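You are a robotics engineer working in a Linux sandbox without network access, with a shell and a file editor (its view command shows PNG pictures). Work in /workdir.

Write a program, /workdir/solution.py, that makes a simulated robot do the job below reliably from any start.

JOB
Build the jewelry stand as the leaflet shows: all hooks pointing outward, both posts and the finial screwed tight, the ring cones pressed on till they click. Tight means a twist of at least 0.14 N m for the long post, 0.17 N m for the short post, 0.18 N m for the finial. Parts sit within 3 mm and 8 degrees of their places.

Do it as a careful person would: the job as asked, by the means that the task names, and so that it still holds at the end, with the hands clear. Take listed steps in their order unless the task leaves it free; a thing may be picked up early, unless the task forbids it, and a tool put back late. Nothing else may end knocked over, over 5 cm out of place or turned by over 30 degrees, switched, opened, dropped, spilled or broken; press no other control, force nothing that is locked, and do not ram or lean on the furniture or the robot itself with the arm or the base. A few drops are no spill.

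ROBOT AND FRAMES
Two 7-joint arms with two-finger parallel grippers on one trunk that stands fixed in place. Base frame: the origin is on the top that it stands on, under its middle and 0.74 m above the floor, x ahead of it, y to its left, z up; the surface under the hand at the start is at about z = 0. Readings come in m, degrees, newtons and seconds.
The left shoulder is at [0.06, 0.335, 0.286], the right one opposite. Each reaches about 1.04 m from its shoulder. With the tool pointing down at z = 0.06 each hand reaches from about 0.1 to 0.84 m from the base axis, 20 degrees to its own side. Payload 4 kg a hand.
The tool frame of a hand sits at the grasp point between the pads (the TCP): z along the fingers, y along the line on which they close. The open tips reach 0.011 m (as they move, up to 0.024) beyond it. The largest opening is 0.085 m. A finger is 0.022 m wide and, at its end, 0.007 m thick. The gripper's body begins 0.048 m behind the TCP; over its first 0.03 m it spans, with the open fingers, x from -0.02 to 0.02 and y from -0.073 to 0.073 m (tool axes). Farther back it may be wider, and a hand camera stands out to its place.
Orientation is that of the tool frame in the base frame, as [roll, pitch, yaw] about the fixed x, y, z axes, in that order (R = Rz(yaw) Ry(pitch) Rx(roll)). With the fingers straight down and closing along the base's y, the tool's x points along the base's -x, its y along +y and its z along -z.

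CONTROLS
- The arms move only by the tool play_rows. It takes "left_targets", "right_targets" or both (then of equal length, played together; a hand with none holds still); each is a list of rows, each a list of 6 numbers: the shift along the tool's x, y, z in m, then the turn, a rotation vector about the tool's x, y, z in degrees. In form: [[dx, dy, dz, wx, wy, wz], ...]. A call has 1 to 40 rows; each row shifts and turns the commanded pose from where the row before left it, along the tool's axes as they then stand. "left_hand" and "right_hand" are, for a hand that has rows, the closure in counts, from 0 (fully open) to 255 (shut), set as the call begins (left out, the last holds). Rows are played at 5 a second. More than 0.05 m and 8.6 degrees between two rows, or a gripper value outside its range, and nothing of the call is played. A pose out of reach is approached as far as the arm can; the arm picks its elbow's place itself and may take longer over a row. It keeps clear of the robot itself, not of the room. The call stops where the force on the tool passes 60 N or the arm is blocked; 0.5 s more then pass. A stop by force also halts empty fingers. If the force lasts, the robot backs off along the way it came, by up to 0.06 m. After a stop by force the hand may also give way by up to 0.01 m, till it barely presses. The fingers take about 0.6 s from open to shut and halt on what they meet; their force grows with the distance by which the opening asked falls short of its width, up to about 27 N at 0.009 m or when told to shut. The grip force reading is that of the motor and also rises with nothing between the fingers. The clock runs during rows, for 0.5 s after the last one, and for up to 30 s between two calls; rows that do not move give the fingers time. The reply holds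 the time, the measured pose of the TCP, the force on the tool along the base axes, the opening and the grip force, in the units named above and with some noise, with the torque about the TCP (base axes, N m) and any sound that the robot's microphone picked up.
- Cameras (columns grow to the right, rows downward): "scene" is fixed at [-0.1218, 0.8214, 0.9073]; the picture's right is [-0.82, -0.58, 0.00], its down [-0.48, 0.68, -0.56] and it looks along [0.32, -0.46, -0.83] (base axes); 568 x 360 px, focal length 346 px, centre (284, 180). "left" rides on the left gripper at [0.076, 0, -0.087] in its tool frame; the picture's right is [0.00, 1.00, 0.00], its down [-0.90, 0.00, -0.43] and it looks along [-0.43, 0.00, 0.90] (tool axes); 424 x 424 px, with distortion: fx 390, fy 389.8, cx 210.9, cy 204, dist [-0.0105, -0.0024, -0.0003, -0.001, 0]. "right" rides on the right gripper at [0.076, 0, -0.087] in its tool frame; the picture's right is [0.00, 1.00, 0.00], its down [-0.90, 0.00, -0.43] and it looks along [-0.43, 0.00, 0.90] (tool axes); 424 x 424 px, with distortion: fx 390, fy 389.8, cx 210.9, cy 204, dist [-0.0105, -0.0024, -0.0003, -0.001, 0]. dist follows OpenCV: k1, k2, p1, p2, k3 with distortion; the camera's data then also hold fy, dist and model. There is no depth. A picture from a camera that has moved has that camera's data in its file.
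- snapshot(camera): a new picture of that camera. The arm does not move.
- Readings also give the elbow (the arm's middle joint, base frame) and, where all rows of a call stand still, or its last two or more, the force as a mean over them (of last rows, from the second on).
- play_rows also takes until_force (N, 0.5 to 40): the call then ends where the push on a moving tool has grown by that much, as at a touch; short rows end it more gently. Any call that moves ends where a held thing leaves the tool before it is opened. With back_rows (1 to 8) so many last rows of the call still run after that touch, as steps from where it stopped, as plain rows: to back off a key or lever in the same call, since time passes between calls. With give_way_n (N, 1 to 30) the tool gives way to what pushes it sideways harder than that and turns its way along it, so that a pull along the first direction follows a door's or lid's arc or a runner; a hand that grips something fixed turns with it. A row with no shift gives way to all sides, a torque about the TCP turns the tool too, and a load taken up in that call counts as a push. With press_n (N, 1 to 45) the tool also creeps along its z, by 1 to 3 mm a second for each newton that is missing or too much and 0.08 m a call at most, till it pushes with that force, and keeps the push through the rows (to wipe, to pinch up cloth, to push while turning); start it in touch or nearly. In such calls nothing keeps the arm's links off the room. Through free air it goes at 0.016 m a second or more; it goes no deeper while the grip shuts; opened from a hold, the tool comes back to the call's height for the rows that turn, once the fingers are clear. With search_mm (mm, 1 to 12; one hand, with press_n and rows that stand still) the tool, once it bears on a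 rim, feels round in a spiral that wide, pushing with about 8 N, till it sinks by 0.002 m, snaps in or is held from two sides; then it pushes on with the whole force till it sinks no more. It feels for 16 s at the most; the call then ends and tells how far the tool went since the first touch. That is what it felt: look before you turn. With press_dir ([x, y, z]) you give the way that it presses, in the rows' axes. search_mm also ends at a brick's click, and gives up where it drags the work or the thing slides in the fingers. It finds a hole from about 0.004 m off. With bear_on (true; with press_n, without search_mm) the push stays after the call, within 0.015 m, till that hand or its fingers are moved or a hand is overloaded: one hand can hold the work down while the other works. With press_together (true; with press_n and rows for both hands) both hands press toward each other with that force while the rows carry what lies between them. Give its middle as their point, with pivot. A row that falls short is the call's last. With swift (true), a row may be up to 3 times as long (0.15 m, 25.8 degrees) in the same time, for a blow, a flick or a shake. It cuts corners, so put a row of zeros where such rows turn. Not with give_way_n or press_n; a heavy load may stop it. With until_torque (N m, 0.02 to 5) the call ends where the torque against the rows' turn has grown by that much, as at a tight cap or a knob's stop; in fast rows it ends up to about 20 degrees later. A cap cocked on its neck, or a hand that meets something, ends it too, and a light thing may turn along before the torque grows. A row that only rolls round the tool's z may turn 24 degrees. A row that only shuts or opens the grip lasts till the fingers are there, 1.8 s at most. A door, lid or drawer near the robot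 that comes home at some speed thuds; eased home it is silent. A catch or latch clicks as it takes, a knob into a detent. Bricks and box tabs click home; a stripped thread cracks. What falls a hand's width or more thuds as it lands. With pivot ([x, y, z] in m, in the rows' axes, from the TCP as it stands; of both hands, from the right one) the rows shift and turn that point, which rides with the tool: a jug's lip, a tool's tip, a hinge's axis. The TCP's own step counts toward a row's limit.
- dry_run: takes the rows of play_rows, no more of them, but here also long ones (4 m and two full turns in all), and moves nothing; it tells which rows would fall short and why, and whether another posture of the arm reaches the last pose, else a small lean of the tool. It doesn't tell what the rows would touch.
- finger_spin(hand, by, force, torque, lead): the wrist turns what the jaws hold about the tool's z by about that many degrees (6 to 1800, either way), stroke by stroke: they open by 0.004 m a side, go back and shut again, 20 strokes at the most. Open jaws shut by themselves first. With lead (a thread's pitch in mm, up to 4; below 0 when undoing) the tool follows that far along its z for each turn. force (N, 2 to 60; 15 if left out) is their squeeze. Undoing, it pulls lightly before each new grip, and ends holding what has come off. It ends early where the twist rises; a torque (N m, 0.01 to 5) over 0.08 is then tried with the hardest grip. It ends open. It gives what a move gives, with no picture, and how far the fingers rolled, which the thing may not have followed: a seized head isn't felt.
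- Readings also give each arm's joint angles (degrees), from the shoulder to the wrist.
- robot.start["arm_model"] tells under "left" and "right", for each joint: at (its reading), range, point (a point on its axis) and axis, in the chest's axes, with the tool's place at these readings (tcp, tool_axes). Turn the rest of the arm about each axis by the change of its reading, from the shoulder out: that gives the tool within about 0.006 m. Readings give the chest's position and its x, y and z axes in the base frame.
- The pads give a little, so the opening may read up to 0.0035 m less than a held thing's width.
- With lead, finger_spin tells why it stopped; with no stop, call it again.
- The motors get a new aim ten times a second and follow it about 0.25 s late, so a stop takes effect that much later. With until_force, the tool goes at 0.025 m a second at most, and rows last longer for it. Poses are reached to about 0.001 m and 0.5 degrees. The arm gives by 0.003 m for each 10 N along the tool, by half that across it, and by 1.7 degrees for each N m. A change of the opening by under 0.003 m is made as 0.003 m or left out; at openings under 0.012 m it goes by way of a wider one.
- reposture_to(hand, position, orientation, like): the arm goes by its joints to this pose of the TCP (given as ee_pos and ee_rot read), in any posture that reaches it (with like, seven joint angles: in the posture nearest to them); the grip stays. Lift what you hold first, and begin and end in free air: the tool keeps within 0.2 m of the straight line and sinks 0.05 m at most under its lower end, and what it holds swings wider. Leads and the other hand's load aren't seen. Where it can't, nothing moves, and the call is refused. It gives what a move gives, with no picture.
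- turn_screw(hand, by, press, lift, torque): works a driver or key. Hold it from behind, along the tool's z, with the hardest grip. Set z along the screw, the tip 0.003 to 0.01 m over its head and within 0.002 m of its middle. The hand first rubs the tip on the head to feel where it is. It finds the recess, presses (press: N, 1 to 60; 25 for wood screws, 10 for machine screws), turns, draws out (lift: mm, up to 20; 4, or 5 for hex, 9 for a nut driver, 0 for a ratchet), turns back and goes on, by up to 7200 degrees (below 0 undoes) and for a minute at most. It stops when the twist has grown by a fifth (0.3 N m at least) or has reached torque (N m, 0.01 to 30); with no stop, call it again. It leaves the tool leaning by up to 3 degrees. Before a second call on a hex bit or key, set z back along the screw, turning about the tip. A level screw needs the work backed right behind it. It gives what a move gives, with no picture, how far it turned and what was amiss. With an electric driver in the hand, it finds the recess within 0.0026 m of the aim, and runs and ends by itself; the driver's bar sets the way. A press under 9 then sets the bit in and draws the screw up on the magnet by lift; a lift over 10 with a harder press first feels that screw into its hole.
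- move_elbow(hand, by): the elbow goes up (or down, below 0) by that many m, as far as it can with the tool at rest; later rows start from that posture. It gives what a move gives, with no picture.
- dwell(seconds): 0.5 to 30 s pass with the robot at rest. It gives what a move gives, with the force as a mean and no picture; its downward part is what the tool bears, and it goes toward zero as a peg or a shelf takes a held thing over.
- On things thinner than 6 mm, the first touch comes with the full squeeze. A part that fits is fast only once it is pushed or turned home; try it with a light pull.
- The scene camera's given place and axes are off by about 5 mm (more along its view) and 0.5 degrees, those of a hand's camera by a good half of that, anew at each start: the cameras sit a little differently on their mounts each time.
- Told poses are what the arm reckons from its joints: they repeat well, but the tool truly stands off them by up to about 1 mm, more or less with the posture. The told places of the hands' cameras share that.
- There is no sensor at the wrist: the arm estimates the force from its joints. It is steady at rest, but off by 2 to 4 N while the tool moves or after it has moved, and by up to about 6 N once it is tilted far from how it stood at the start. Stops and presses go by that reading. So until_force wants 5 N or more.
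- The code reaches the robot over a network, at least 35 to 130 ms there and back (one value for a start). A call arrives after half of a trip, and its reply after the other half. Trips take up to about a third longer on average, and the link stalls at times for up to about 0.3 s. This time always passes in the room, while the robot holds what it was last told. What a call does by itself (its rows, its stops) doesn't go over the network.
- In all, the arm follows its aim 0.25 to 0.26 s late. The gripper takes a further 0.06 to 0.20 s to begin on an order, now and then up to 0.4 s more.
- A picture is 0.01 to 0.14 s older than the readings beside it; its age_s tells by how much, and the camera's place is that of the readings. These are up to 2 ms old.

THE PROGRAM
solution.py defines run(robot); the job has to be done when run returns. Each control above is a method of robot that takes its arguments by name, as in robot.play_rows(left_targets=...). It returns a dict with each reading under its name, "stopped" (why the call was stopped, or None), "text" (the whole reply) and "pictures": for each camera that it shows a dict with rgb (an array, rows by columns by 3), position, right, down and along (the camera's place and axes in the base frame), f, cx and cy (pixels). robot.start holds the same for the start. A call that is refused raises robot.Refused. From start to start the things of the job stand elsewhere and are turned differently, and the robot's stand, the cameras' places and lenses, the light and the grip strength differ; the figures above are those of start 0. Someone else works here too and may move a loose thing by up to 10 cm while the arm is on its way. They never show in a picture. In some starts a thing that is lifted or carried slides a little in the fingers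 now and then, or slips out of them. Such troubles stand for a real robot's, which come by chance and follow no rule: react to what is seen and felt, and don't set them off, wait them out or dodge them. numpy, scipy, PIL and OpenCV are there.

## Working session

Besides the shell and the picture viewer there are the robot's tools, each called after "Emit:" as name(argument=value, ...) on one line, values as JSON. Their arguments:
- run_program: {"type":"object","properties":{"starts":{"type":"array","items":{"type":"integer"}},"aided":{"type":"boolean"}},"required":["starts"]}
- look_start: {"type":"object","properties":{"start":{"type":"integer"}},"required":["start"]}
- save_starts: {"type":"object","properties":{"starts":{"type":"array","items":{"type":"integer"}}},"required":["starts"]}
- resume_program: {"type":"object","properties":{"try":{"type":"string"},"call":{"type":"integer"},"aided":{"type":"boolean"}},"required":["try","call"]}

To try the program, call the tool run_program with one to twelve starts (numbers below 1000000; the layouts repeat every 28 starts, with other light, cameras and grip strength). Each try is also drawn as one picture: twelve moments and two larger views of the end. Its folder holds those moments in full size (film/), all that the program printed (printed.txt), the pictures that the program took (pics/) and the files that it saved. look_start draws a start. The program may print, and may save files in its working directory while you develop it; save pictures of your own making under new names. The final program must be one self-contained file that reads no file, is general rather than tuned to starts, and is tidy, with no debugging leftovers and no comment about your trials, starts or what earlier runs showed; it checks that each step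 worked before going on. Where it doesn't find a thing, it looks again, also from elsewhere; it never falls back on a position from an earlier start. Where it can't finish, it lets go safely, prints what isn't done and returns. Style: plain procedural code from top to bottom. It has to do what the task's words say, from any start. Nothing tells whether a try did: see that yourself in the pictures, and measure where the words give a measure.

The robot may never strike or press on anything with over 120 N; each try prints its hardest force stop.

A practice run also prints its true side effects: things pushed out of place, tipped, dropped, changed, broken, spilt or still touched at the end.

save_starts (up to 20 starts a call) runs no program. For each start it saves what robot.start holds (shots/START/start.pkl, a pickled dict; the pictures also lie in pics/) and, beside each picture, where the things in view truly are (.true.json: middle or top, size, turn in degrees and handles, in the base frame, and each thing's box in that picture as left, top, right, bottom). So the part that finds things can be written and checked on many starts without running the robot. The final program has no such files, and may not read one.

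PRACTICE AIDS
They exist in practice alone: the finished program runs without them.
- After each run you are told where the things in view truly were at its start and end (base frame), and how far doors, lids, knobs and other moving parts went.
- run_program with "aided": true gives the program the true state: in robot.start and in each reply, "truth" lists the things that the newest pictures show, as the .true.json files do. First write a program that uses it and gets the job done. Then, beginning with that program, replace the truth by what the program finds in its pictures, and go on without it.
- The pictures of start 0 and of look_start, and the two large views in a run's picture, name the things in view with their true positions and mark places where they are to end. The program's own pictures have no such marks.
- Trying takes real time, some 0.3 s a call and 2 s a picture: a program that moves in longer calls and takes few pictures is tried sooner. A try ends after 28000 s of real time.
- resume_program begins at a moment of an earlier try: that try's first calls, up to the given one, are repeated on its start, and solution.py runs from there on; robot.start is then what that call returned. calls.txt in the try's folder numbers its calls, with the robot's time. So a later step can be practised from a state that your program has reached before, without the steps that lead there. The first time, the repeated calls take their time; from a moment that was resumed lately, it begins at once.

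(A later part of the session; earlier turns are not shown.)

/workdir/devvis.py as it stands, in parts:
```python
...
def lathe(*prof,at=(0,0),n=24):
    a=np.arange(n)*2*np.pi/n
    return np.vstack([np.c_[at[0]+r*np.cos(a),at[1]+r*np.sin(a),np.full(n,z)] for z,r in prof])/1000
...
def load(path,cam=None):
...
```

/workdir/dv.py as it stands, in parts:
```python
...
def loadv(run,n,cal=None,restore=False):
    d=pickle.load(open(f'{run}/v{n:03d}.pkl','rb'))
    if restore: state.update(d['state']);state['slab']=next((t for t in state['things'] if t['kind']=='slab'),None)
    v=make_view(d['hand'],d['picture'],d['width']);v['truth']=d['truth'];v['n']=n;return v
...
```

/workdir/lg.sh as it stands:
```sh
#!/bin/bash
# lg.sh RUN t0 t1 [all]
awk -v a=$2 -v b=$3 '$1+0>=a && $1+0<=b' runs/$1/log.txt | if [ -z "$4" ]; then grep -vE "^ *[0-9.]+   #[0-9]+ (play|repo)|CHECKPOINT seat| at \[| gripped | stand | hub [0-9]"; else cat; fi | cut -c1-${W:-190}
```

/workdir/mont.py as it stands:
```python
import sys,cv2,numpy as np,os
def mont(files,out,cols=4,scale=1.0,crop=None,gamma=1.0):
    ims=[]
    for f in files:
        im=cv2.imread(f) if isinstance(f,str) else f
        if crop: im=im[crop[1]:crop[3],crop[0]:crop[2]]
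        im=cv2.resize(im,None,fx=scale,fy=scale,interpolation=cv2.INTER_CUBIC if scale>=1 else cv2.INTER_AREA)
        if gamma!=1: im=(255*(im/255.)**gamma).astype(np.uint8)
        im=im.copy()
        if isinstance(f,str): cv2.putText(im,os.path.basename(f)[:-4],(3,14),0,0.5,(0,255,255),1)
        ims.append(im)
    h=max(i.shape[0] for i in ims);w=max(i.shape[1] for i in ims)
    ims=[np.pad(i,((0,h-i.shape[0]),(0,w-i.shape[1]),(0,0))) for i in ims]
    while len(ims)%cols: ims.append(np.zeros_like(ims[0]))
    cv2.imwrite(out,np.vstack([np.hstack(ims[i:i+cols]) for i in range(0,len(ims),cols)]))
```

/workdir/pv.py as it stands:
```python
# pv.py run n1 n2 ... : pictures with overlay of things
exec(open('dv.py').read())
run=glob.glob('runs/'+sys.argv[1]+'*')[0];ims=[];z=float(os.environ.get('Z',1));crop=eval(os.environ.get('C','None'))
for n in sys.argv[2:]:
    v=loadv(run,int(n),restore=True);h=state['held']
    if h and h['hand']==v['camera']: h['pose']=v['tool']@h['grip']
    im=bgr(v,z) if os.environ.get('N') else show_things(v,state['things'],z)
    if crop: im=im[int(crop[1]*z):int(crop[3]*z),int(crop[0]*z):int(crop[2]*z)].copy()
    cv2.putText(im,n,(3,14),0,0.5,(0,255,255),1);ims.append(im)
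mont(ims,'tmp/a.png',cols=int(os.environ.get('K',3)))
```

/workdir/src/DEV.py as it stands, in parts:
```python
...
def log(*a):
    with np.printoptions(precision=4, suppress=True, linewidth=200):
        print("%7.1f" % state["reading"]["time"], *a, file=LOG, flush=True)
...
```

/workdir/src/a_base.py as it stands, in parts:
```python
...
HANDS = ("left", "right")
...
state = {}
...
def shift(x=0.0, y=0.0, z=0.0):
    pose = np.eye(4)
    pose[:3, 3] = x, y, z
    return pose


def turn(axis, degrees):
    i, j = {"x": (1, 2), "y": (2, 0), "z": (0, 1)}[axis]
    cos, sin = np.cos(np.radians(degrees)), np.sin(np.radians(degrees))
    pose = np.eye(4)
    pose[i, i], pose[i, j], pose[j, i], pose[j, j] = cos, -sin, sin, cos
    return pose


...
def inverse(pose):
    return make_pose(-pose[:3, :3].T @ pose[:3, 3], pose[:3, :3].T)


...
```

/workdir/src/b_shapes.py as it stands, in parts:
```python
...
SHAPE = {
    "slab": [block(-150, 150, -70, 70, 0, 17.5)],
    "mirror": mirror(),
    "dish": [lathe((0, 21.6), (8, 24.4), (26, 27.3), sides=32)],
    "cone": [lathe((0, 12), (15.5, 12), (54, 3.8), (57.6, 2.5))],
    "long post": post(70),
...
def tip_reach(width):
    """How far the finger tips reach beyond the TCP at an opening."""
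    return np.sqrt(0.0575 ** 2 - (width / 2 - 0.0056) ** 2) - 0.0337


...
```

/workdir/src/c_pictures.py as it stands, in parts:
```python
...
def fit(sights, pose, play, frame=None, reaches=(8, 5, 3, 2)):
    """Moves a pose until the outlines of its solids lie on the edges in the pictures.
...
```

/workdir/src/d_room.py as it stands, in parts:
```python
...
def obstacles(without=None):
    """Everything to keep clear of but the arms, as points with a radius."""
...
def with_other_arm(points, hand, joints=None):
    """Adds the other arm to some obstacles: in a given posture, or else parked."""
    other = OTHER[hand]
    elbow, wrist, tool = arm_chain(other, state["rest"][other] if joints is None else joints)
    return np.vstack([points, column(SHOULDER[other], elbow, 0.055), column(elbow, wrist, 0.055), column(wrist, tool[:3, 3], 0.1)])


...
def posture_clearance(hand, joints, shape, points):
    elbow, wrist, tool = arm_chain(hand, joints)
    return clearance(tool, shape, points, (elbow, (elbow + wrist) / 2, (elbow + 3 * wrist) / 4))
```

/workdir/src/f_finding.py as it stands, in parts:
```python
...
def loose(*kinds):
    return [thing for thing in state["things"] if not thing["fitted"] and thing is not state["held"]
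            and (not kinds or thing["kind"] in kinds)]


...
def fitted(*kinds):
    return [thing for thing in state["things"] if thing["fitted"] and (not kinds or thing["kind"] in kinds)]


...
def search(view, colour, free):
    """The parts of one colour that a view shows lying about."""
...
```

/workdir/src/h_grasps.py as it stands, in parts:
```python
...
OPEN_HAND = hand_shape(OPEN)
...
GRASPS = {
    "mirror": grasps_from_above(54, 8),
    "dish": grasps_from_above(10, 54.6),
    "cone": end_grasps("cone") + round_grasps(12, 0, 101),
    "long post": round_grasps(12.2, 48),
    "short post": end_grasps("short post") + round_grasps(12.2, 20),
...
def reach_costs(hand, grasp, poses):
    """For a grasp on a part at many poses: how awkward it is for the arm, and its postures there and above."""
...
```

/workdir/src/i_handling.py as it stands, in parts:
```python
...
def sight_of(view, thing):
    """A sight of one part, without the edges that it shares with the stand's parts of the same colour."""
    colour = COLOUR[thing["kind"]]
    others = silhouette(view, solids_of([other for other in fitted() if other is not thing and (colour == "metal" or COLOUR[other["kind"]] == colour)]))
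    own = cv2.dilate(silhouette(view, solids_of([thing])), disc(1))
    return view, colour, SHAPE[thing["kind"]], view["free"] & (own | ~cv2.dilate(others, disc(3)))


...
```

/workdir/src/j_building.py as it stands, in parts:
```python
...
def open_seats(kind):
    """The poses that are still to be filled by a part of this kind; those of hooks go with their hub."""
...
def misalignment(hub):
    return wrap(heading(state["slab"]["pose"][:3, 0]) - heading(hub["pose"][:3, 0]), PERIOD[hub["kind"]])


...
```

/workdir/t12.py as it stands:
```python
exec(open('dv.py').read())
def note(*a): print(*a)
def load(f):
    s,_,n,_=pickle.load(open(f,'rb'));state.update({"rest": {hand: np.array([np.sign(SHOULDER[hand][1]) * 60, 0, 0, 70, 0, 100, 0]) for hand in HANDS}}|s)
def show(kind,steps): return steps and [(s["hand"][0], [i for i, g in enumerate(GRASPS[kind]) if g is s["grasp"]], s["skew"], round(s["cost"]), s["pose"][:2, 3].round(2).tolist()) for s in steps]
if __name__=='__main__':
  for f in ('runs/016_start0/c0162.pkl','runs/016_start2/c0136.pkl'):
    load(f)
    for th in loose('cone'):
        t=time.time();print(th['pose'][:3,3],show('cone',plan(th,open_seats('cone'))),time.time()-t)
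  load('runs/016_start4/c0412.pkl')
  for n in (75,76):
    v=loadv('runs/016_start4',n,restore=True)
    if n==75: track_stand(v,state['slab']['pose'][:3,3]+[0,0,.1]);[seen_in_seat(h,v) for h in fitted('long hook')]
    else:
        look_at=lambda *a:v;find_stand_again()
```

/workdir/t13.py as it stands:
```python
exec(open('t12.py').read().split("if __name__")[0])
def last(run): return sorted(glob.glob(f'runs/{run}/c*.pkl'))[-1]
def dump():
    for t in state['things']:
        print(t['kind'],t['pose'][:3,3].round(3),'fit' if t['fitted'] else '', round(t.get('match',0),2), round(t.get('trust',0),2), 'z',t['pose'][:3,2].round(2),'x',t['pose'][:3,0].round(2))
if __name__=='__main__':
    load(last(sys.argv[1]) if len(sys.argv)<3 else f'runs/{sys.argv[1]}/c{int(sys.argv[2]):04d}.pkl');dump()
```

```bash
cd /workdir && cat src/e_motion.py src/f_finding.py
```

```text
# ---------------------------------------------------------------- moving

class Trouble(Exception):
    """A step did not go as planned."""


class Blocked(Trouble):
    """The arm cannot get to a place this way."""


def tool_pose(hand):
    reading = state["reading"]
    return make_pose(reading[hand + "_ee_pos"], Rotation.from_euler("xyz", reading[hand + "_ee_rot"], degrees=True).as_matrix())


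def joints_of(hand):
    return np.array(state["reading"][hand + "_joint angles"]) * JOINT_SIGN[hand]


def opening(hand):
    return state["reading"][hand + "_gripper_width"]


def call(control, **arguments):
    """Runs one of the robot's controls, and notes sounds and the loss of a held part."""
    try:
        reply = state["reading"] = getattr(state["robot"], control)(**arguments)
    except state["robot"].Refused as refusal:
        raise Blocked(f"{control} was refused: {refusal}") from refusal
    state["heard"] += str(reply.get("heard", ""))
    held = state["held"]
    if held and opening(held["hand"]) < 0.002:
        state["held"], held["pose"] = None, tool_pose(held["hand"]) @ held["grip"]
        forget(held)
        open_jaws(held["hand"])
        raise Trouble(f"the {held['kind']} slipped out of the fingers")
    if held and "left the" in str(reply["stopped"]):
        call("dwell", seconds=0.5)
        held.update(width=opening(held["hand"]), grasp=held["grasp"] | {"fits": False})
        raise Trouble(f"the {held['kind']} slipped and hangs in the fingers")
    return reply


def play(hand, rows, width=None, **options):
    if width is not None:
        options[hand + "_hand"] = int(np.clip(round(255 * (1 - width / OPEN)), 0, 255))
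    return call("play_rows", **{hand + "_targets": rows}, **options)


def set_jaws(hand, width):
    play(hand, [STILL], width)


def open_jaws(hand):
    if opening(hand) < OPEN - 0.002:
        set_jaws(hand, OPEN)


def move(hand, *poses, step=0.04, **options):
    """Moves the tool in straight lines through some poses."""
    start, rows = tool_pose(hand), []
    for goal in poses:
        distance, angle = gap(start, goal)
        count = int(np.ceil(max(distance / step, angle / 7, 1)))
        spin = Rotation.from_matrix(start[:3, :3].T @ goal[:3, :3]).as_rotvec() / count
        for i in range(count):
            axes = start[:3, :3] @ Rotation.from_rotvec(i * spin).as_matrix()
            rows.append([float(value) for value in (*(axes.T @ (goal[:3, 3] - start[:3, 3]) / count), *np.degrees(spin))])
        start = goal
    for first in range(0, len(rows), 40):
        if play(hand, rows[first:first + 40], **options)["stopped"]:
            break
    return state["reading"]


def raised(pose, height):
    return shift(z=height) @ pose


def carried_shape(hand):
    held = state["held"]
    return hand_shape(opening(hand), placed(SHAPE[held["kind"]], held["grip"]) if held and held["hand"] == hand else ())


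def effort(hand, joints):
    """How much it takes to get to a posture, in degrees of the joint that has farthest to go."""
    return np.abs(joints - joints_of(hand)).max() + 80 * (OTHER[hand] not in state["parked"])


def routes(hand, goal):
    """Series of postures by which the arm gets to a goal posture without touching anything, the roomy ones first."""
    start, shape, points = joints_of(hand), carried_shape(hand), with_other_arm(obstacles(), hand, joints_of(OTHER[hand]))
    at_ends = [(end, posture_clearance(hand, end, shape, points)) for end in (start, goal)]
    ends = np.array([arm_chain(hand, joints)[2][:3, 3] for joints in (start, goal)])

    def higher(joints, height, position=None):
        tool = arm_chain(hand, joints)[2]
        options = postures(hand, raised(tool if position is None else make_pose(position, tool[:3, :3]), height), room=2)
        return min(options, key=lambda option: np.abs(option - joints).max(), default=joints)

    def folded(joints, lean, bend):
        return np.array([joints[0], lean, 0, bend, 0, 170 - lean - bend, joints[6]])

    def is_clear(joints, needed):
        needed = min(needed, *[room - 0.003 + 0.001 * np.abs(joints - end).max() for end, room in at_ends])
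        over_table = not state["held"] or inside(arm_chain(hand, joints)[2][None, :3, 3], state["edges"])[0] > min(0.05, inside(ends, state["edges"]).min() - 0.01)
        return over_table and posture_clearance(hand, joints, shape, points) >= needed

    ways = [[]] + [[higher((start + goal) / 2, height, position)] for height in (0.04, 0.12) for position in (ends.mean(0), None)]
    for height in (0.08, 0.16, 0.26):
        first, last = higher(start, height), higher(goal, height)
        ways += [[first], [last], [first, last], [first, higher((first + last) / 2, height, ends.mean(0)), last]]
    for lean, bend in ((20, 85), (0, 85), (-20, 100)):
        middle = [folded(start, lean, bend), folded(goal, lean, bend)]
        ways += [middle[:1], middle[1:], middle, [higher(start, 0.12), *middle, higher(goal, 0.12)]]
    for needed in (0.02, 0.008):
        for way in ways:
            stops = [start, *way, goal]
            legs = [np.linspace(a, b, int(np.abs(b - a).max() / 3) + 3) for a, b in zip(stops, stops[1:])]
            samples = np.vstack([leg[1:] for leg in legs])
            if all(is_clear(joints, needed) for offset in range(4) for joints in samples[offset::4]):
                yield [joints for leg in legs if np.ptp(leg, axis=0).max() > 0.1 for joints in straight_pieces(hand, leg)]


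def straight_pieces(hand, leg):
    """Splits a series of postures where the tool would swing wide or dip; gives the end of each piece."""
    path = np.array([arm_chain(hand, joints)[2][:3, 3] for joints in leg])
    swing = np.linalg.norm(path - np.linspace(path[0], path[-1], len(path)), axis=1).max()
    if len(leg) < 4 or (swing < 0.16 and path[:, 2].min() > path[[0, -1], 2].min() - 0.03):
        return [leg[-1]]
    return straight_pieces(hand, leg[:len(leg) // 2 + 1]) + straight_pieces(hand, leg[len(leg) // 2:])


def go_to_posture(hand, joints, splits=3):
    """Moves the arm by its joints; a move that the robot refuses as a whole is made in halves."""
    tool = arm_chain(hand, joints)[2]
    try:
        call("reposture_to", hand=hand, position=tool[:3, 3].tolist(), like=(joints * JOINT_SIGN[hand]).tolist(),
             orientation=Rotation.from_matrix(tool[:3, :3]).as_euler("xyz", degrees=True).tolist())
    except Blocked:
        if not splits:
            raise
        go_to_posture(hand, (joints_of(hand) + joints) / 2, splits - 1)
        go_to_posture(hand, joints, splits - 1)
    distance, angle = gap(tool, tool_pose(hand))
    if distance > 0.01 or angle > 3:
        raise Blocked(f"the {hand} arm did not arrive: {state['reading']['stopped']}")


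def travel(hand, goal):
    """Takes the arm to a posture; where a way fails, it tries another."""
    for attempt in range(3):
        way = next(islice(routes(hand, goal), 2 * attempt, None), None)
        if way is None:
            break
        try:
            for joints in way:
                go_to_posture(hand, joints)
            return
        except Blocked as trouble:
            note("travel", trouble)
    raise Blocked(f"the {hand} arm finds no clear way")


def park(hand):
    """Raises an arm out of the other one's way."""
    if hand in state["parked"]:
        return
    side, shape, points = np.sign(SHOULDER[hand][1]), hand_shape(OPEN), obstacles()
    options = [np.array([side * swing, 0, 0, 70, 0, 100, np.clip(joints_of(hand)[6], -90, 90)]) for swing in (60, 40, 20, 0)]
    state["rest"][hand] = max(options, key=lambda joints: posture_clearance(hand, joints, shape, points))
    travel(hand, state["rest"][hand])
    state["parked"].add(hand)


def use(hand):
    park(OTHER[hand])
    state["parked"].discard(hand)


def look(hand):
    view, held = make_view(hand, state["robot"].snapshot(camera=hand)["pictures"][hand], opening(hand)), state["held"]
    if held:
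        held["pose"] = view["tool"] @ held["grip"]
    return view


# ---------------------------------------------------------------- finding things

def middle_of(thing):
    return apply(thing["pose"], SHAPE[thing["kind"]][0].mean(0) if thing["kind"] != "mirror" else [0, 0, 0.05])


def is_upright(pose):
    return pose[2, 2] > 0.97


def loose(*kinds):
    return [thing for thing in state["things"] if not thing["fitted"] and thing is not state["held"]
            and (not kinds or thing["kind"] in kinds)]


def known(kind):
    return sum(thing["kind"] == kind for thing in state["things"])


def fitted(*kinds):
    return [thing for thing in state["things"] if thing["fitted"] and (not kinds or thing["kind"] in kinds)]


def solids_of(things):
    return [solid for thing in things for solid in placed(FITTINGS if thing["kind"] == "slab" else SHAPE[thing["kind"]], thing["pose"])]


def usable_pixels(view, covers):
    """The pixels that the fingers, what they hold and some other things leave free."""
    return view["free"] & ~cv2.dilate(silhouette(view, solids_of(covers + [state["held"]] * bool(state["held"]))), disc(5))


def best_overlays(view, evidence, pixel, kinds, floor, scale):
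    """Slides the outline of every resting pose over the evidence round a pixel, and gives the best few poses."""
    small = cv2.resize(evidence, None, fx=scale, fy=scale, interpolation=cv2.INTER_AREA)
    rows, columns = np.nonzero(small > 0.1)
    if not len(rows):
        return []
    spot, padded, overlays = back_project(view, pixel, floor + 0.01)[0], np.pad(small, 200), []
    for kind in kinds:
        for rest in RESTS[kind]:
            tries = []
            for yaw in [0] if kind in ROUND and is_upright(rest) else range(0, PERIOD[kind], 15 if PERIOD[kind] == 360 else 8):
                pose = shift(spot[0], spot[1], floor) @ turn("z", yaw) @ rest
                flats = [(project(view, solid) + 0.5) * scale - 0.5 for solid in placed(SHAPE[kind], pose)]
                low, high = np.floor(np.vstack(flats).min(0)).astype(int), np.ceil(np.vstack(flats).max(0)).astype(int)
                size = np.minimum(high - low + 1, 200)
                corner = np.array([columns.min(), rows.min()]) - size * 2 // 3
                end = np.array([columns.max(), rows.max()]) + size * 2 // 3 + 2
                window = padded[corner[1] + 200:end[1] + 200, corner[0] + 200:end[0] + 200]
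                template = paint([flat - low for flat in flats], size[::-1]).astype(np.float32)
                _, gain, _, at = cv2.minMaxLoc(cv2.matchTemplate(window, template, cv2.TM_CCORR))
                middle = middle_of({"kind": kind, "pose": pose})
                moved = back_project(view, project(view, middle[None]) + (corner + at - low) / scale, middle[2])[0]
                tries.append((gain, kind, shift(*(moved - middle)) @ pose))
            overlays += sorted(tries, key=lambda overlay: -overlay[0])[:2]
    return sorted(overlays, key=lambda overlay: -overlay[0])[:6]


def judge(view, kind, pose, free, evidence):
    """Fits a resting part to a view and tells how well it explains what is there."""
    sights = [(view, COLOUR[kind], SHAPE[kind], free)]
    pose, match, shown = fit(sights, pose, (6, 6, 0.2, 0.2, 0.2, 10), reaches=(8, 5, 3, 2))
    mask = silhouette(view, placed(SHAPE[kind], pose))
    ring = cv2.dilate(mask, disc(8)) & ~mask & view["free"]
    ray = view["eye"][:3, 3] - pose[:3, 3]
    distance = np.linalg.norm(ray)
    end_on = kind in ROUND and kind != "dish" and abs(ray @ pose[:3, 2]) > 0.965 * distance
    if COLOUR[kind] == "metal":
        brass = (view["brass"] * mask).sum() / max(1, (view["metal"] * mask).sum())
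        glare = (mask * (view["light"] > 1.9)).sum() > 0.2 * mask.sum()
        match *= 0.4 if (brass > 0.5 if kind == "short hook" else brass < 0.25 and not glare) else 1
    return {"kind": kind, "pose": pose, "fitted": False, "match": match, "shown": shown, "mask": mask,
            "gain": (evidence * mask).sum(), "green": ((view["table"] + view["wood"]) * ring).sum() / max(1, ring.sum()),
            "trust": match * shown / (0.3 + distance) / (1 + end_on)}


def search(view, colour, free):
    """The parts of one colour that a view shows lying about."""
    found = []
    left = (view[colour] > 0.4).astype(np.uint8) & free
    if colour != "marble":
        left &= cv2.dilate(bare_table(view), disc(30)) | view["slab"]
    count, labels = cv2.connectedComponents(cv2.dilate(left, disc(3)))
    for label in range(1, count):
        blob = left & (labels == label)
        while blob.any():
            pixel = np.argwhere(blob).mean(0)[::-1]
            spot = back_project(view, pixel, 0.01)[0]
            distance = np.linalg.norm(spot - view["eye"][:3, 3])
            area = blob.sum() * (1000 * distance / view["lens"][0, 0]) ** 2
            kinds = [kind for kind in SHAPE if COLOUR[kind] == colour and area > LEAST_AREA[kind]]
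            if not kinds or distance > 0.9 or inside(spot[None], state["edges"])[0] < 0:
                break
            on_slab = colour != "marble" and (np.abs(apply(inverse(state["slab"]["pose"]), spot)[:2]) < [0.145, 0.065]).all()
            evidence = (np.where(left & ~cv2.dilate(blob, disc(2)), 0.3, view[colour]) - 0.3).astype(np.float32) * free
            evidence = np.where(cv2.dilate(blob, disc(4)), evidence, np.minimum(evidence, 0))
            scale = min(1, distance / 0.45) / (5 if colour == "marble" else 1)
            overlays = best_overlays(view, evidence, pixel, kinds, SLAB_TOP * on_slab, scale)
            judged = [judge(view, kind, pose, free, evidence) for _, kind, pose in overlays]
            best = max(judged, key=lambda thing: thing["gain"] * (0.3 + thing["match"]), default=None)
            if best is None or best["gain"] <= 0:
                break
            if best["match"] > 0.45 and best["shown"] > 0.45 and (on_slab or best["green"] > 0.3):
                found.append({key: best[key] for key in ("kind", "pose", "fitted", "match", "shown", "trust")})
            blob &= ~cv2.dilate(best["mask"], disc(3))
            free = free & ~best["mask"]
    return found


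def find_slab(views):
    """The slab's pose; its fittings tell which way round it lies."""
    best = (0.45, None)
    for view in views:
        for thing in search(view, "marble", view["free"]):
            for yaw in (0, 180):
                sights = [(view, "marble", SHAPE["slab"], view["free"]), (view, "brass", FITTINGS, view["free"])]
                pose = fit(sights, thing["pose"] @ turn("z", yaw), (6, 6, 0.2, 0.2, 0.2, 5))[0]
                _, match, shown = fit(sights[1:], pose, (1, 1, 0.2, 0.2, 0.2, 0.5), reaches=(2,))
                best = max(best, (match * min(1, 0.4 + shown * thing["shown"]), pose), key=lambda option: option[0])
    return best[1]


def same_place(one, other):
    """Whether two findings are of the same part."""
    distance = np.linalg.norm(middle_of(one)[:2] - middle_of(other)[:2])
    if distance > 0.07 or COLOUR[one["kind"]] != COLOUR[other["kind"]]:
        return False
    first, second = [apply(thing["pose"], SKIN[thing["kind"]])[:, :2] for thing in (one, other)]
    return distance < 0.013 or any((cKDTree(a).query(b)[0] < 0.002).mean() > 0.4 for a, b in ((first, second), (second, first)))


def update_things(view):
    """Brings the list of loose parts up to date with a view."""
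    for thing in loose():
        pixels = project(view, apply(thing["pose"], SKIN[thing["kind"]]))
        empty = np.maximum(view["table"] + view["wood"], view["slab"] * (thing["kind"] != "short hook") * (1 - view[COLOUR[thing["kind"]]]))
        if pick_pixels(empty * view["free"], pixels).mean() > 0.7:
            forget(thing)
    free, found = usable_pixels(view, fitted()), []
    for colour in ("teal", "pink", "metal"):
        found += search(view, colour, free)
        free = free & ~cv2.dilate(silhouette(view, solids_of(found)), disc(2))
    for new in found:
        old = sorted([thing for thing in loose() if same_place(thing, new)], key=lambda thing: -thing["trust"])
        if not old:
            state["things"].append(new)
        elif new["trust"] > 0.85 * old[0]["trust"]:
            old[0].update(new)
            for thing in old[1:]:
                forget(thing)
    map_clutter(view)


def forget(thing):
    """Strikes a part off the list, and notes that it should be looked for near its last place."""
    state["things"] = [other for other in state["things"] if other is not thing]
    state["hints"].append((thing["kind"], middle_of(thing) * [1, 1, 0]))
```

```bash
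cd /workdir && cat src/g_survey.py; cat truth.py; ls shots | head -40 | tr '\n' ' '; ls *.py | tr '\n' ' '
```

```text
# ---------------------------------------------------------------- surveying the table

def begin(robot):
    state.update({"robot": robot, "reading": robot.start, "table tint": {}, "mount": {}, "mount error": {}, "lens": {},
                  "things": [], "eyes": [], "slab": None, "held": None, "parked": set(), "least room": 0.001, "failed": [], "hints": [], "heard": "", "last": None, "stand lost": False, "sweeps": 0,
                  "leaflet": np.zeros((0, 3)), "rest": {hand: np.array([np.sign(SHOULDER[hand][1]) * 60, 0, 0, 70, 0, 100, 0]) for hand in HANDS},
                  "clutter": np.zeros(len(FINE_GRID), bool), "table": np.array([SHOULDER[hand][:2] for hand in HANDS])})
    views = [make_view("scene", robot.start["pictures"]["scene"])]
    for hand in HANDS:
        state["mount"][hand] = inverse(tool_pose(hand)) @ told_eye(robot.start["pictures"][hand])
        views.append(make_view(hand, robot.start["pictures"][hand], opening(hand)))
        state["lens"][hand] = views[-1]["lens"]
    for view in views:
        widen_table(view)
    return views


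def expected_view(hand, tool):
    return {"eye": tool @ state["mount"][hand], "lens": state["lens"][hand]}


def well_shown(view, points):
    pixels = project(view, points) - view["lens"][:2, 2]
    return (np.abs(pixels).max(1) < 165) & ((pixels[:, 1] < 50) | (np.abs(pixels[:, 0]) < 100))


def lookouts(attempt):
    """High postures all round a shoulder, from which the camera sees the table near it and far from it."""
    return [np.array([swing + 5 * attempt, lean + 6 * attempt, 0, bend - 6 * attempt, 0, 180 - lean - bend - tilt, 0])
            for swing in range(-135, 136, 15) for lean, bend, tilt in ((-28, 108, 12), (-22, 108, 36), (5, 78, 36))]


def sweep_table(earlier, attempt):
    """Takes pictures from above until they cover the table within reach; what was hidden gets a second picture."""
    cells, views = grid(0.02, 0), []
    reach = cKDTree([SHOULDER[hand][:2] for hand in HANDS]).query(cells[:, :2])[0]
    cells = cells[(reach < 0.8) & (FEET.query(cells[:, :2])[0] > 0.06)]
    need = np.ones(len(cells))
    for hand in HANDS:
        use(hand)
        open_jaws(hand)
        options, shape = lookouts(attempt), hand_shape(OPEN)
        while True:
            wanted = need * (inside(cells, state["edges"]) > 0.03) * (cells[:, 1] > -0.03 if hand == "left" else 1)
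            points = with_other_arm(obstacles(), hand)
            gains = [wanted[well_shown(expected_view(hand, arm_chain(hand, joints)[2]), cells)].sum()
                     * (posture_clearance(hand, joints, shape, points) > 0.02) for joints in options]
            if max(gains) < 30:
                break
            best = options.pop(np.argmax([gain / (150 + effort(hand, joints)) for gain, joints in zip(gains, options)]))
            try:
                travel(hand, best)
            except Trouble:
                continue
            views.append(look(hand))
            widen_table(views[-1])
            hidden = (pick_pixels(views[-1]["pale"], project(views[-1], cells)) > 0) & (need == 1)
            need = np.where(well_shown(views[-1], cells), 0.5 * hidden, need)
        if hand not in state["mount error"]:
            calibrate(hand, earlier + views)
    return views


def look_at(spot, distance, hands=HANDS, row=-0.05):
    """Takes a picture of a spot from a side that has not been used lately. The row tells where in the picture it shall lie."""
    hands, options = [state["held"]["hand"]] if state["held"] else hands, []
    for hand in hands:
        aim = apply(state["mount"][hand], [0, row * distance, distance])
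        for yaw in range(0, 360, 20):
            for lean in (0, 12, -12, 24, -30):
                tool = shift(*spot) @ turn("z", yaw) @ turn("y", 180 + lean) @ shift(*-aim)
                eye = apply(tool, state["mount"][hand][:3, 3])
                stale = sum(np.linalg.norm(eye - earlier) < 0.4 * distance for earlier in state["eyes"][-6:])
                options += [(effort(hand, joints) + 4 * abs(lean - 40 * max(row, 0)) + 300 * stale, hand, joints, eye) for joints in postures(hand, tool)]
    points = {hand: with_other_arm(obstacles(), hand) for hand in hands}
    for _, hand, joints, eye in sorted(options, key=lambda option: option[0]):
        high = points[hand][points[hand][:, 2] > spot[2] + 0.06]
        blocked = (cKDTree(np.linspace(spot, eye, 20)).query(high[:, :3])[0] < high[:, 3] + 0.015).any()
        if not blocked and posture_clearance(hand, joints, OPEN_HAND, points[hand]) > 0.02:
            use(hand)
            travel(hand, joints)
            if not state["held"]:
                open_jaws(hand)
            state["eyes"].append(eye)
            return look(hand)
    raise Trouble("there is no place to look from")


def calibrate(hand, views):
    """Finds out how a camera truly sits, from the outline of its own fingers against bare table."""
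    cells = grid(0.02, 0)
    bare = sum(pick_pixels(bare_table(view), project(view, cells)) for view in views) > 0
    reach = np.linalg.norm(cells[:, :2] - SHOULDER[hand][:2], axis=1)
    room = cKDTree(cells[~bare]).query(cells)[0] - np.maximum(reach - 0.55, 0)
    for _ in range(3):
        spot = cells[np.argmax(room)]
        room[np.linalg.norm(cells - spot, axis=1) < 0.1] = -1
        sights, view = [], look_at(spot, 0.42, [hand], row=0.3)
        for width in (0.05, 0.015, None):
            view["eye"] = state["mount"][hand]
            background = cv2.dilate(bare_table(view), disc(40))
            sights.append((view, "finger", pads(view["width"]), background & ~silhouette(view, finger_links(view["width"]))))
            if width:
                set_jaws(hand, width)
                view = look(hand)
        set_jaws(hand, OPEN)
        tool, match, _ = fit(sights, np.eye(4), (4, 4, 4, 0.2, 0.2, 0.2), state["mount"][hand], (20, 14, 8, 4, 3, 2))
        if match > 0.8:
            break
    state["mount error"][hand] = inverse(state["mount"][hand]) @ inverse(tool) @ state["mount"][hand]
    return match


def survey(views):
    """Finds the slab, the leaflet and the parts."""
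    for attempt in range(3):
        views += sweep_table(views, attempt)
        for view in views:
            aim_view(view)
        pose = find_slab(views)
        if pose is not None:
            break
    else:
        raise Trouble("the slab is nowhere to be seen")
    state["slab"] = {"kind": "slab", "pose": pose, "fitted": True}
    state["things"].append(state["slab"])
    map_leaflet(views)
    for view in views:
        aim_view(view)
        update_things(view)
    check_doubtful_things()


def check_doubtful_things():
    """Takes a second look at parts that were poorly seen or of which there seem to be too many."""
    for _ in range(8):
        surplus = [kind for kind in SHAPE if known(kind) > COUNT[kind]]
        doubtful = [thing for thing in loose() if thing.get("looks", 0) < 2 and (thing["trust"] < 0.6 or thing["kind"] in surplus)]
        if not doubtful:
            break
        thing = min(doubtful, key=lambda other: other["trust"])
        thing["looks"] = thing.get("looks", 0) + 1
        trust = thing["trust"]
        update_things(look_at(middle_of(thing), 0.36))
        if thing["trust"] == trust and thing["kind"] in surplus and trust < 0.6:
            forget(thing)
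import json,pickle,numpy as np
def truth(s):
    T={}
    for c in ['scene','left','right']:
        for t in json.load(open(f'/workdir/shots/{s}/pics/000_{c}.true.json'))['things']:
            T[(t['name'],tuple(t['centre']))]=t
    return list(T.values())
0 1 10 11 12 13 14 15 16 17 18 19 2 20 21 22 23 24 25 26 27 3 4 5 6 7 8 9 base0.py devvis.py dv.py e1.py e2.py e3.py mont.py pv.py solution.py sub.py t1.py t10.py t11.py t12.py t13.py t14.py t15.py t16.py t2.py t3.py t4.py t4b.py t5.py t6.py t7.py t8.py t9.py truth.py 
```

```bash
cd /workdir && cat > t17.py <<'EOF'
exec(open('t13.py').read().split("if __name__")[0])
def why(thing,poses,label):
    pts={h:with_other_arm(obstacles(without=thing),h) for h in HANDS}
    for h in HANDS:
        out=[]
        for i,g in enumerate(GRASPS[thing['kind']]):
            c,j=reach_costs(h,g,np.array(poses))
            for k in np.flatnonzero(np.isfinite(c)):
                out.append((i,round(c[k]),round(1000*posture_clearance(h,j[k,0],g['shape'],pts[h]),1),round(1000*posture_clearance(h,j[k,1],OPEN_HAND,pts[h]),1)))
        print(label,h,[tuple(map(float,o)) for o in sorted(out,key=lambda o:-min(o[2],o[3]))[:8]])
if __name__=='__main__':
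  load(last('021_start2'));state['failed']=[]
  th=loose('long hook')[0];why(th,[th['pose']],'pick');why(th,open_seats('long hook'),'seat');print(open_seats('long hook'))
  hub=fitted('six-way hub')[0];why(hub,[hub['pose']],'hub');print(misalignment(hub));why(hub,[hub['pose']@turn('z',60+misalignment(hub))],'hub2')
  load(last('021_start4'));state['failed']=[]
  th=loose('short hook')[0];why(th,[th['pose']],'pick');why(th,open_seats('short hook'),'seat');print(open_seats('short hook'))
EOF
python t17.py; python pv.py 021_start2 78 79 77; ./lg.sh 021_start3 666 668 all | head -5 | cut -c1-170
```

```text
  667.1   #282 repost l  [0.3899, 0.0667, 0.1913] F [-0.5, 0.0, -0.3] w 0.0139 0.0 
  667.1   #283 picture 56 left
  667.1 hub 0.879 0.2913 [-0.0003 -0.0001  0.    ] 0.1213
  667.1 stand 0.9386 0.565 [-0.0004  0.     -0.0004] 0.0811
  667.1 hub 0.879 0.2897 [ 0.0002  0.     -0.    ] -0.0962Traceback (most recent call last):
  File "/workdir/t17.py", line 1, in <module>
    exec(open('t13.py').read().split("if __name__")[0])
    ~~~~^^^^^^^^^^^^^^^^^^^^^^^^^^^^^^^^^^^^^^^^^^^^^^^
  File "<string>", line 1
    exec(open('t12.py').read().split("
                                     ^
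SyntaxError: unterminated string literal (detected at line 1)
```

View /workdir/tmp/a.png

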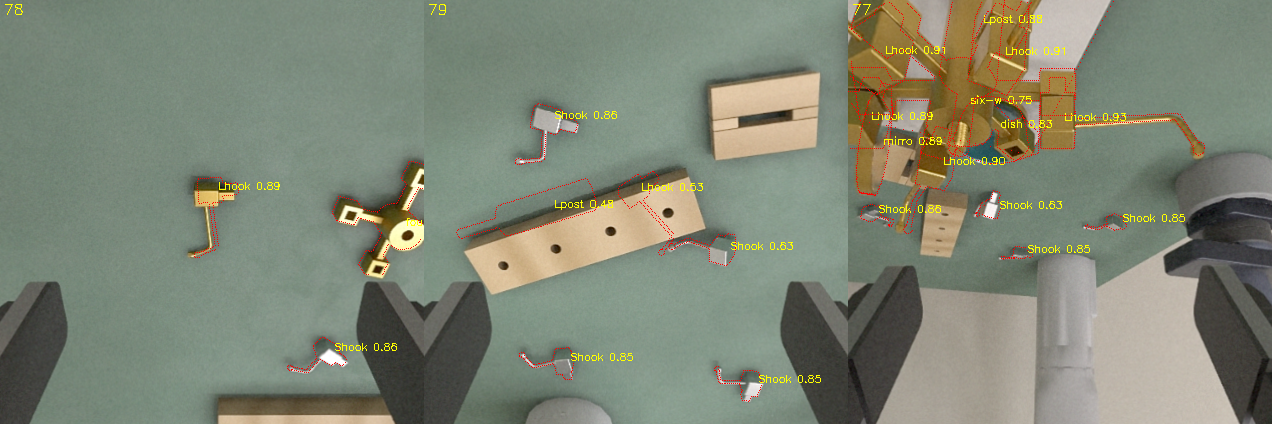

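```bash
cd /workdir && cat > tt.py <<'EOF'
exec(open('dv.py').read())
def note(*a):
    if os.environ.get('V'): print(*a)
def checkpoint(*a,**k): pass
def load(f):
    s,_,n,_=pickle.load(open(f,'rb'));state.update(s)
def last(run): return sorted(glob.glob(f'runs/{run}/c*.pkl'))[-1]
def show(kind,steps): return steps and [(s["hand"][0], [i for i, g in enumerate(GRASPS[kind]) if g is s["grasp"]], s["skew"], round(s["cost"]), s["pose"][:2, 3].round(2).tolist()) for s in steps]
def dump(*kinds):
    for t in state['things']:
        if not kinds or t['kind'] in kinds: print(t['kind'],t['pose'][:3,3].round(3),'fit' if t['fitted'] else '', round(t.get('match',0),2), round(t.get('trust',0),2), 'z',t['pose'][:3,2].round(2),'x',t['pose'][:3,0].round(2))
def why(thing,poses,label,fits=False):
    pts={h:with_other_arm(obstacles(without=thing),h) for h in HANDS}
    for h in HANDS:
        out=[]
        for i,g in enumerate(GRASPS[thing['kind']]):
            if fits and not g['fits']: continue
            c,j=reach_costs(h,g,np.array(poses))
            for k in np.flatnonzero(np.isfinite(c)):
                out.append((i,round(c[k]),round(1000*posture_clearance(h,j[k,0],g['shape'],pts[h])),round(1000*posture_clearance(h,j[k,1],OPEN_HAND,pts[h]))))
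        print(label,h,sorted(out,key=lambda o:-min(o[2],o[3]))[:8])
EOF
cat > t17.py <<'EOF'
exec(open('tt.py').read())
load(last('021_start2'));state['failed']=[]
th=loose('long hook')[0];why(th,[th['pose']],'pick');why(th,open_seats('long hook'),'seat',1);print([s[:3,3] for s in open_seats('long hook')])
hub=fitted('six-way hub')[0];why(hub,[hub['pose']],'hub');print(misalignment(hub));why(hub,[hub['pose']@turn('z',60+misalignment(hub))],'hub2')
dump('long post','short post','long hook')
load(last('021_start4'));state['failed']=[]
th=loose('short hook')[0];why(th,[th['pose']],'pick');why(th,open_seats('short hook'),'seat',1);print([s[:3,3] for s in open_seats('short hook')])
EOF
python t17.py; ./lg.sh 021_start3 666 668 all | sed -n 6,8p| cut -c1-170; Z=1.5 python pv.py 021_start3 55 56
```

```text
pick left [(6, 25, 30, 30), (7, 29, 30, 30), (8, 47, 30, 30), (9, 26, 30, 30), (10, 23, 30, 30), (11, 47, 30, 30), (13, 2, 15, 30), (17, 2, 15, 30)]
pick right [(10, 231, 30, 30), (11, 208, 30, 30), (14, 203, 15, 27), (15, 189, 15, 27)]
seat left [(36, 7, 7, 30), (37, 64, 7, 30), (38, 24, 6, 30), (39, 48, 6, 30), (20, 54, 3, 30), (21, 31, 3, 30), (40, 7, 3, 30), (41, 130, 3, 30)]
seat right [(36, 27, 7, 30), (37, 27, 7, 30), (38, 48, 6, 30), (39, 22, 6, 30), (21, 0, 3, 30), (40, 22, 3, 30), (41, 48, 3, 30), (19, 0, 0, 30)]
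[array([ 0.2566, -0.1202,  0.1009])]
hub left [(0, 12, 1, 30), (1, 42, 1, 30), (4, 6, 1, 30), (5, 81, 1, 30), (8, 24, 1, 30), (9, 30, 1, 30), (10, 33, 1, 30), (11, 21, 1, 30)]
hub right [(0, 43, 1, 30), (1, 12, 1, 30), (4, 25, 1, 30), (5, 30, 1, 30), (8, 7, 1, 30), (9, 82, 1, 30), (22, 2, 1, 30), (2, 34, 0, 30)]
12.286588006623333
hub2 left [(52, 46, 1, 4), (53, 25, 1, 4), (0, 10, 0, 30), (1, 44, 0, 30), (2, 19, 0, 30), (3, 35, 0, 30), (4, 28, 0, 30), (5, 26, 0, 30)]
hub2 right [(0, 21, 0, 30), (1, 33, 0, 30), (2, 12, 0, 30), (3, 42, 0, 30), (4, 3, 0, 30), (6, 6, 0, 30), (7, 91, 0, 30), (8, 15, 0, 30)]
long hook [ 0.324 -0.136  0.101] fit 0.89 0.3 z [ 0. -0.  1.] x [ 0.96  0.29 -0.  ]
long hook [ 0.248 -0.159  0.101] fit 0.93 0.3 z [ 0. -0.  1.] x [-0.96 -0.29  0.  ]
short post [0.443 0.022 0.012]  0.89 1.54 z [0.37 0.93 0.  ] x [ 0.  0. -1.]
long hook [ 0.315 -0.175  0.101] fit 0.91 0.3 z [ 0. -0.  1.] x [ 0.73 -0.68 -0.  ]
long post [ 0.285 -0.149  0.018] fit 0.88 0.3 z [ 0. -0.  1.] x [-0.87 -0.49  0.  ]
long hook [ 0.295 -0.109  0.101] fit 0.9 0.3 z [ 0. -0.  1.] x [0.23 0.97 0.  ]
long hook [0.525 0.312 0.007]  0.83 1.42 z [-0.08  1.    0.  ] x [-1.   -0.08 -0.  ]
long hook [ 0.277 -0.186  0.101] fit 0.91 0.3 z [ 0. -0.  1.] x [-0.23 -0.97 -0.  ]
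pick left []
pick right [(10, 215, -5, 1), (11, 230, -13, -13), (6, 67, -15, -15), (14, 76, -25, -25), (15, 44, -25, -25), (12, 210, -26, -26), (13, 52, -26, -26), (0, 50, -54, -54)]
seat left [(36, 24, 7, 30), (37, 30, 7, 30), (38, 44, 6, 30), (39, 24, 6, 30), (40, 19, 6, 30), (41, 46, 6, 30), (19, 2, 1, 28), (21, 2, 1, 29)]
seat right [(36, 186, 7, 30), (37, 96, 7, 30), (40, 48, 6, 30), (41, 12, 6, 30), (0, 36, -59, -59), (1, 47, -59, -59), (2, 36, -59, -59), (3, 42, -59, -59)]
[array([0.2901, 0.2897, 0.1672])]
  667.1 grip long hook 0.7049 0.4939 loosely 0.9216 [ 0.0012  0.0002 -0.0081] [-0.2968 -1.6634  0.6235]
  667.1 SLID
  667.1 TROUBLE the long hook sits badly in the fingers
```

View /workdir/tmp/a.png

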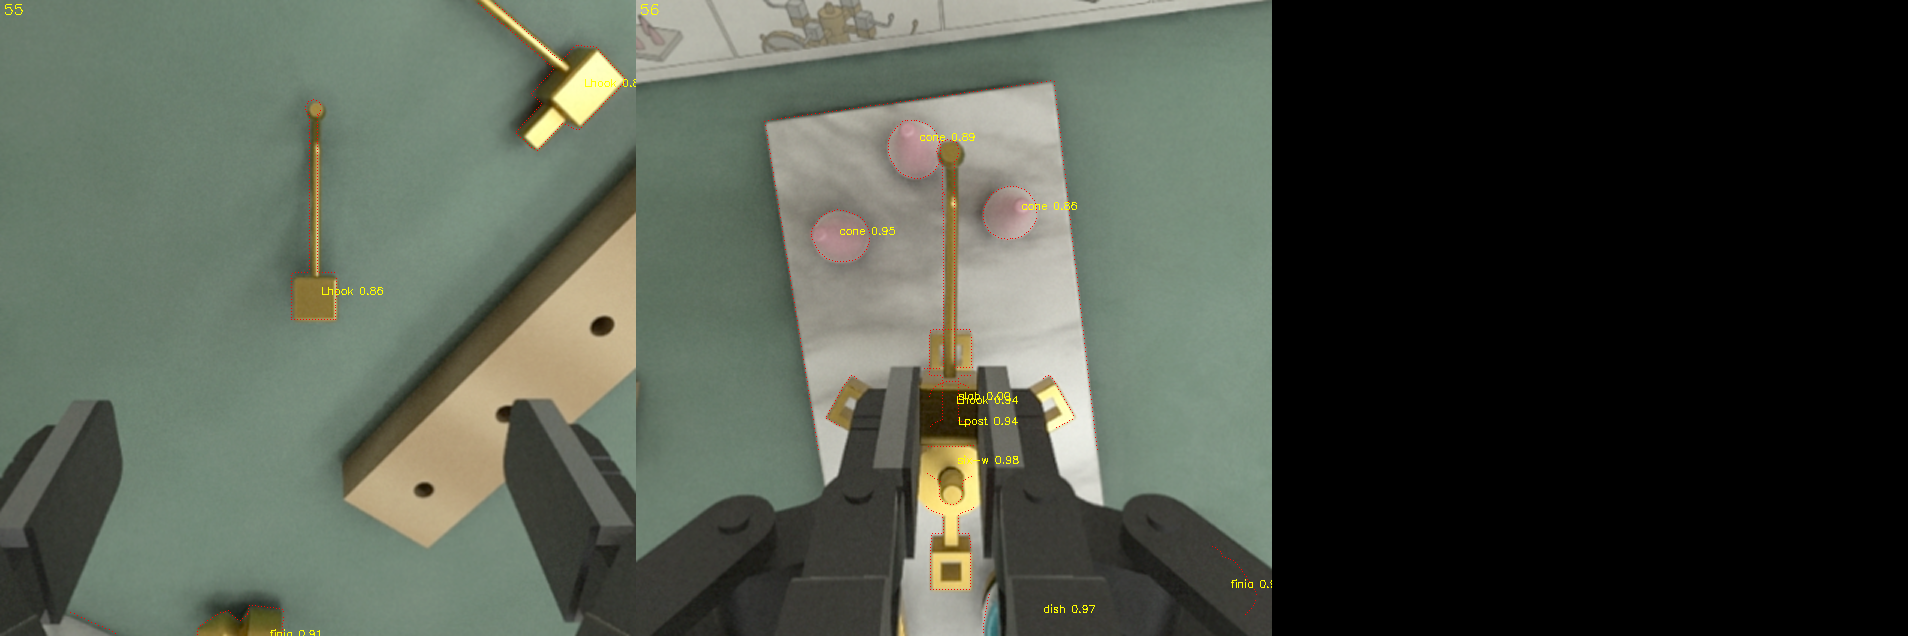

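```bash
cd /workdir && cp -r src tmp/src_021 && cat > t18.py <<'EOF'
exec(open('tt.py').read())
def post2(length,R,r,L): return [lathe((0, R), (length, R)), lathe((length, r), (length + L, r), sides=12)]
cases=[('021_start0',85),('021_start0',88),('021_start0',91),('021_start0',96),('021_start0',99)]
import re
for run in ('021_start2','021_start3','021_start4'):
    L=open(f'runs/{run}/log.txt').read().split('\n');n=0
    for l in L:
        m=re.search(r'picture (\d+)',l)
        if m:n=int(m[1])
        if re.search('grip (long|short) post',l): cases.append((run,n))
for run,n in cases:
    v=loadv('runs/'+run,n,restore=True);h=state['held'];h['pose']=v['tool']@h['grip'];k=h['kind'];out=[]
    frame=v['tool']@shift(z=tip_reach(v['width'])-.007)
    for R,r in ((12.2,3.75),(12.5,3.75),(12.5,4),(12.7,3.9),(12.8,4)):
        SHAPE[k]=post2(70 if 'long' in k else 40,R,r,38)
        p,m,s=fit([sight_of(v,h)],h['pose'],(3,.3,3,.5,6,.5),frame,(18,12,8,5,3,2));c=inverse(frame)@p@inverse(h['pose'])@frame
        out.append('%.2f %4.1f %4.1f %4.1f|'%(m,c[0,3]*1e3,c[2,3]*1e3,Rotation.from_matrix(c[:3,:3]).as_rotvec(degrees=True)[1]))
    print(run[-1],n,k[:5],v['width'],*out)
EOF
python t18.py; grep -hE " gripped " runs/021*/log.txt | awk '{print $4, $3}' | sort | awk '{a[$1]=a[$1]" "$2} END{for(k in a)print k":"a[k]}' | cut -c1-200
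```

```text
0 85 short 0.0248 0.96  1.5 -2.9 -2.1| 0.94  1.1 -2.2 -2.7| 0.94 -1.2  0.3  0.5| 0.87 -0.6 -0.2 -1.3| 0.89 -1.6  1.0 -0.1|
0 88 short 0.0248 0.98  1.6 -3.0 -1.9| 0.97  1.2 -2.2 -2.6| 0.96 -1.1  0.1  0.8| 0.88 -0.5 -0.3 -1.1| 0.89 -1.5  0.9  0.0|
0 91 short 0.0248 0.99  1.4 -2.8 -1.8| 0.94  1.0 -2.1 -2.5| 0.96 -1.3  0.3  0.8| 0.90 -0.7 -0.2 -1.0| 0.87 -1.7  1.0  0.1|
0 96 short 0.0248 0.98  1.5 -2.9 -1.7| 0.96  1.1 -2.1 -2.3| 0.97 -1.2  0.2  1.0| 0.92 -0.6 -0.2 -0.8| 0.91 -1.6  0.9  0.3|
0 99 short 0.0248 0.92  1.0 -2.6 -1.8| 0.91  0.6 -1.8 -2.5| 0.92 -1.8  0.6  0.7| 0.91 -1.1  0.1 -1.1| 0.92 -2.2  1.3 -0.0|
2 52 long  0.0247 0.61  1.7 -3.2 -1.3| 0.63  1.5 -2.6 -1.7| 0.62 -1.5  0.4  0.4| 0.61 -0.5 -0.5 -0.7| 0.63 -1.8  0.9  0.0|
3 50 long  0.0248 0.64  1.4 -1.8 -1.1| 0.61  1.4 -1.6 -1.6| 0.61 -1.6  1.5  0.5| 0.60 -0.5  0.6 -0.7| 0.60 -1.8  1.9  0.0|
4 44 long  0.0247 0.55  1.8 -0.6 -1.4| 0.58  1.7 -0.2 -1.8| 0.66 -1.6  3.3  0.1| 0.57 -0.1  1.9 -0.9| 0.58 -1.3  3.3 -0.3|
4 85 short 0.0247 0.23  6.1  2.1  1.6| 0.25  5.1  4.6 -0.0| 0.26  5.0  4.6  0.2| 0.25  4.5  5.9 -0.8| 0.26  4.4  5.9 -0.3|
4 87 short 0.0247 0.96  1.7 -3.3 -2.0| 0.91  1.2 -2.5 -2.6| 0.92 -1.1 -0.1  0.6| 0.91 -0.5 -0.6 -1.2| 0.90 -1.5  0.7 -0.1|
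4 88 short 0.0247 0.99  0.0 -0.0 -0.1| 1.00 -0.5  0.7 -0.8| 0.99 -2.6  3.3  2.4| 1.00 -2.1  2.7  0.6| 0.99 -3.1  4.0  1.6|
4 90 short 0.0247 0.97  1.6 -3.0 -1.9| 0.93  1.2 -2.2 -2.5| 0.94 -1.1  0.2  0.7| 0.91 -0.5 -0.3 -1.1| 0.92 -1.6  1.0 -0.0|
0.024: 0.0236 0.0236 0.0236 0.0236 0.0236 0.0236 0.0236 0.0236 0.0236 0.0236 0.0237 0.0237 0.0237 0.0237 0.0237 0.0237 0.0237 0.0238 0.0238 0.0238 0.0239 0.0239 0.0239 0.024 0.024 0.024 0.024 0.0241 0
0.026: 0.0251 0.0252 0.0259 0.0259 0.0259 0.026 0.026
0.0244: 0.0247 0.0247 0.0247 0.0247 0.0247 0.0248 0.0248 0.0248 0.0248 0.0248 0.0248 0.0248 0.0248
0.008: 0.0079 0.008 0.008 0.0081
0.0546: 0.0529 0.0536 0.054 0.0541
0.0266: 0.0266 0.0266 0.0268 0.0268
long: the the the the
0.0593: 0.0593
0.0295: 0.0299 0.0299 0.0299 0.03 0.03 0.03
cone: the
0.014: 0.0068 0.0068 0.0072 0.0072 0.014 0.014 0.014 0.014 0.014 0.014 0.014 0.014 0.014 0.014 0.014 0.014 0.014 0.014 0.014 0.014 0.014 0.014 0.014 0.014 0.014 0.014 0.014 0.014 0.014 0.014 0.0141 0.
```

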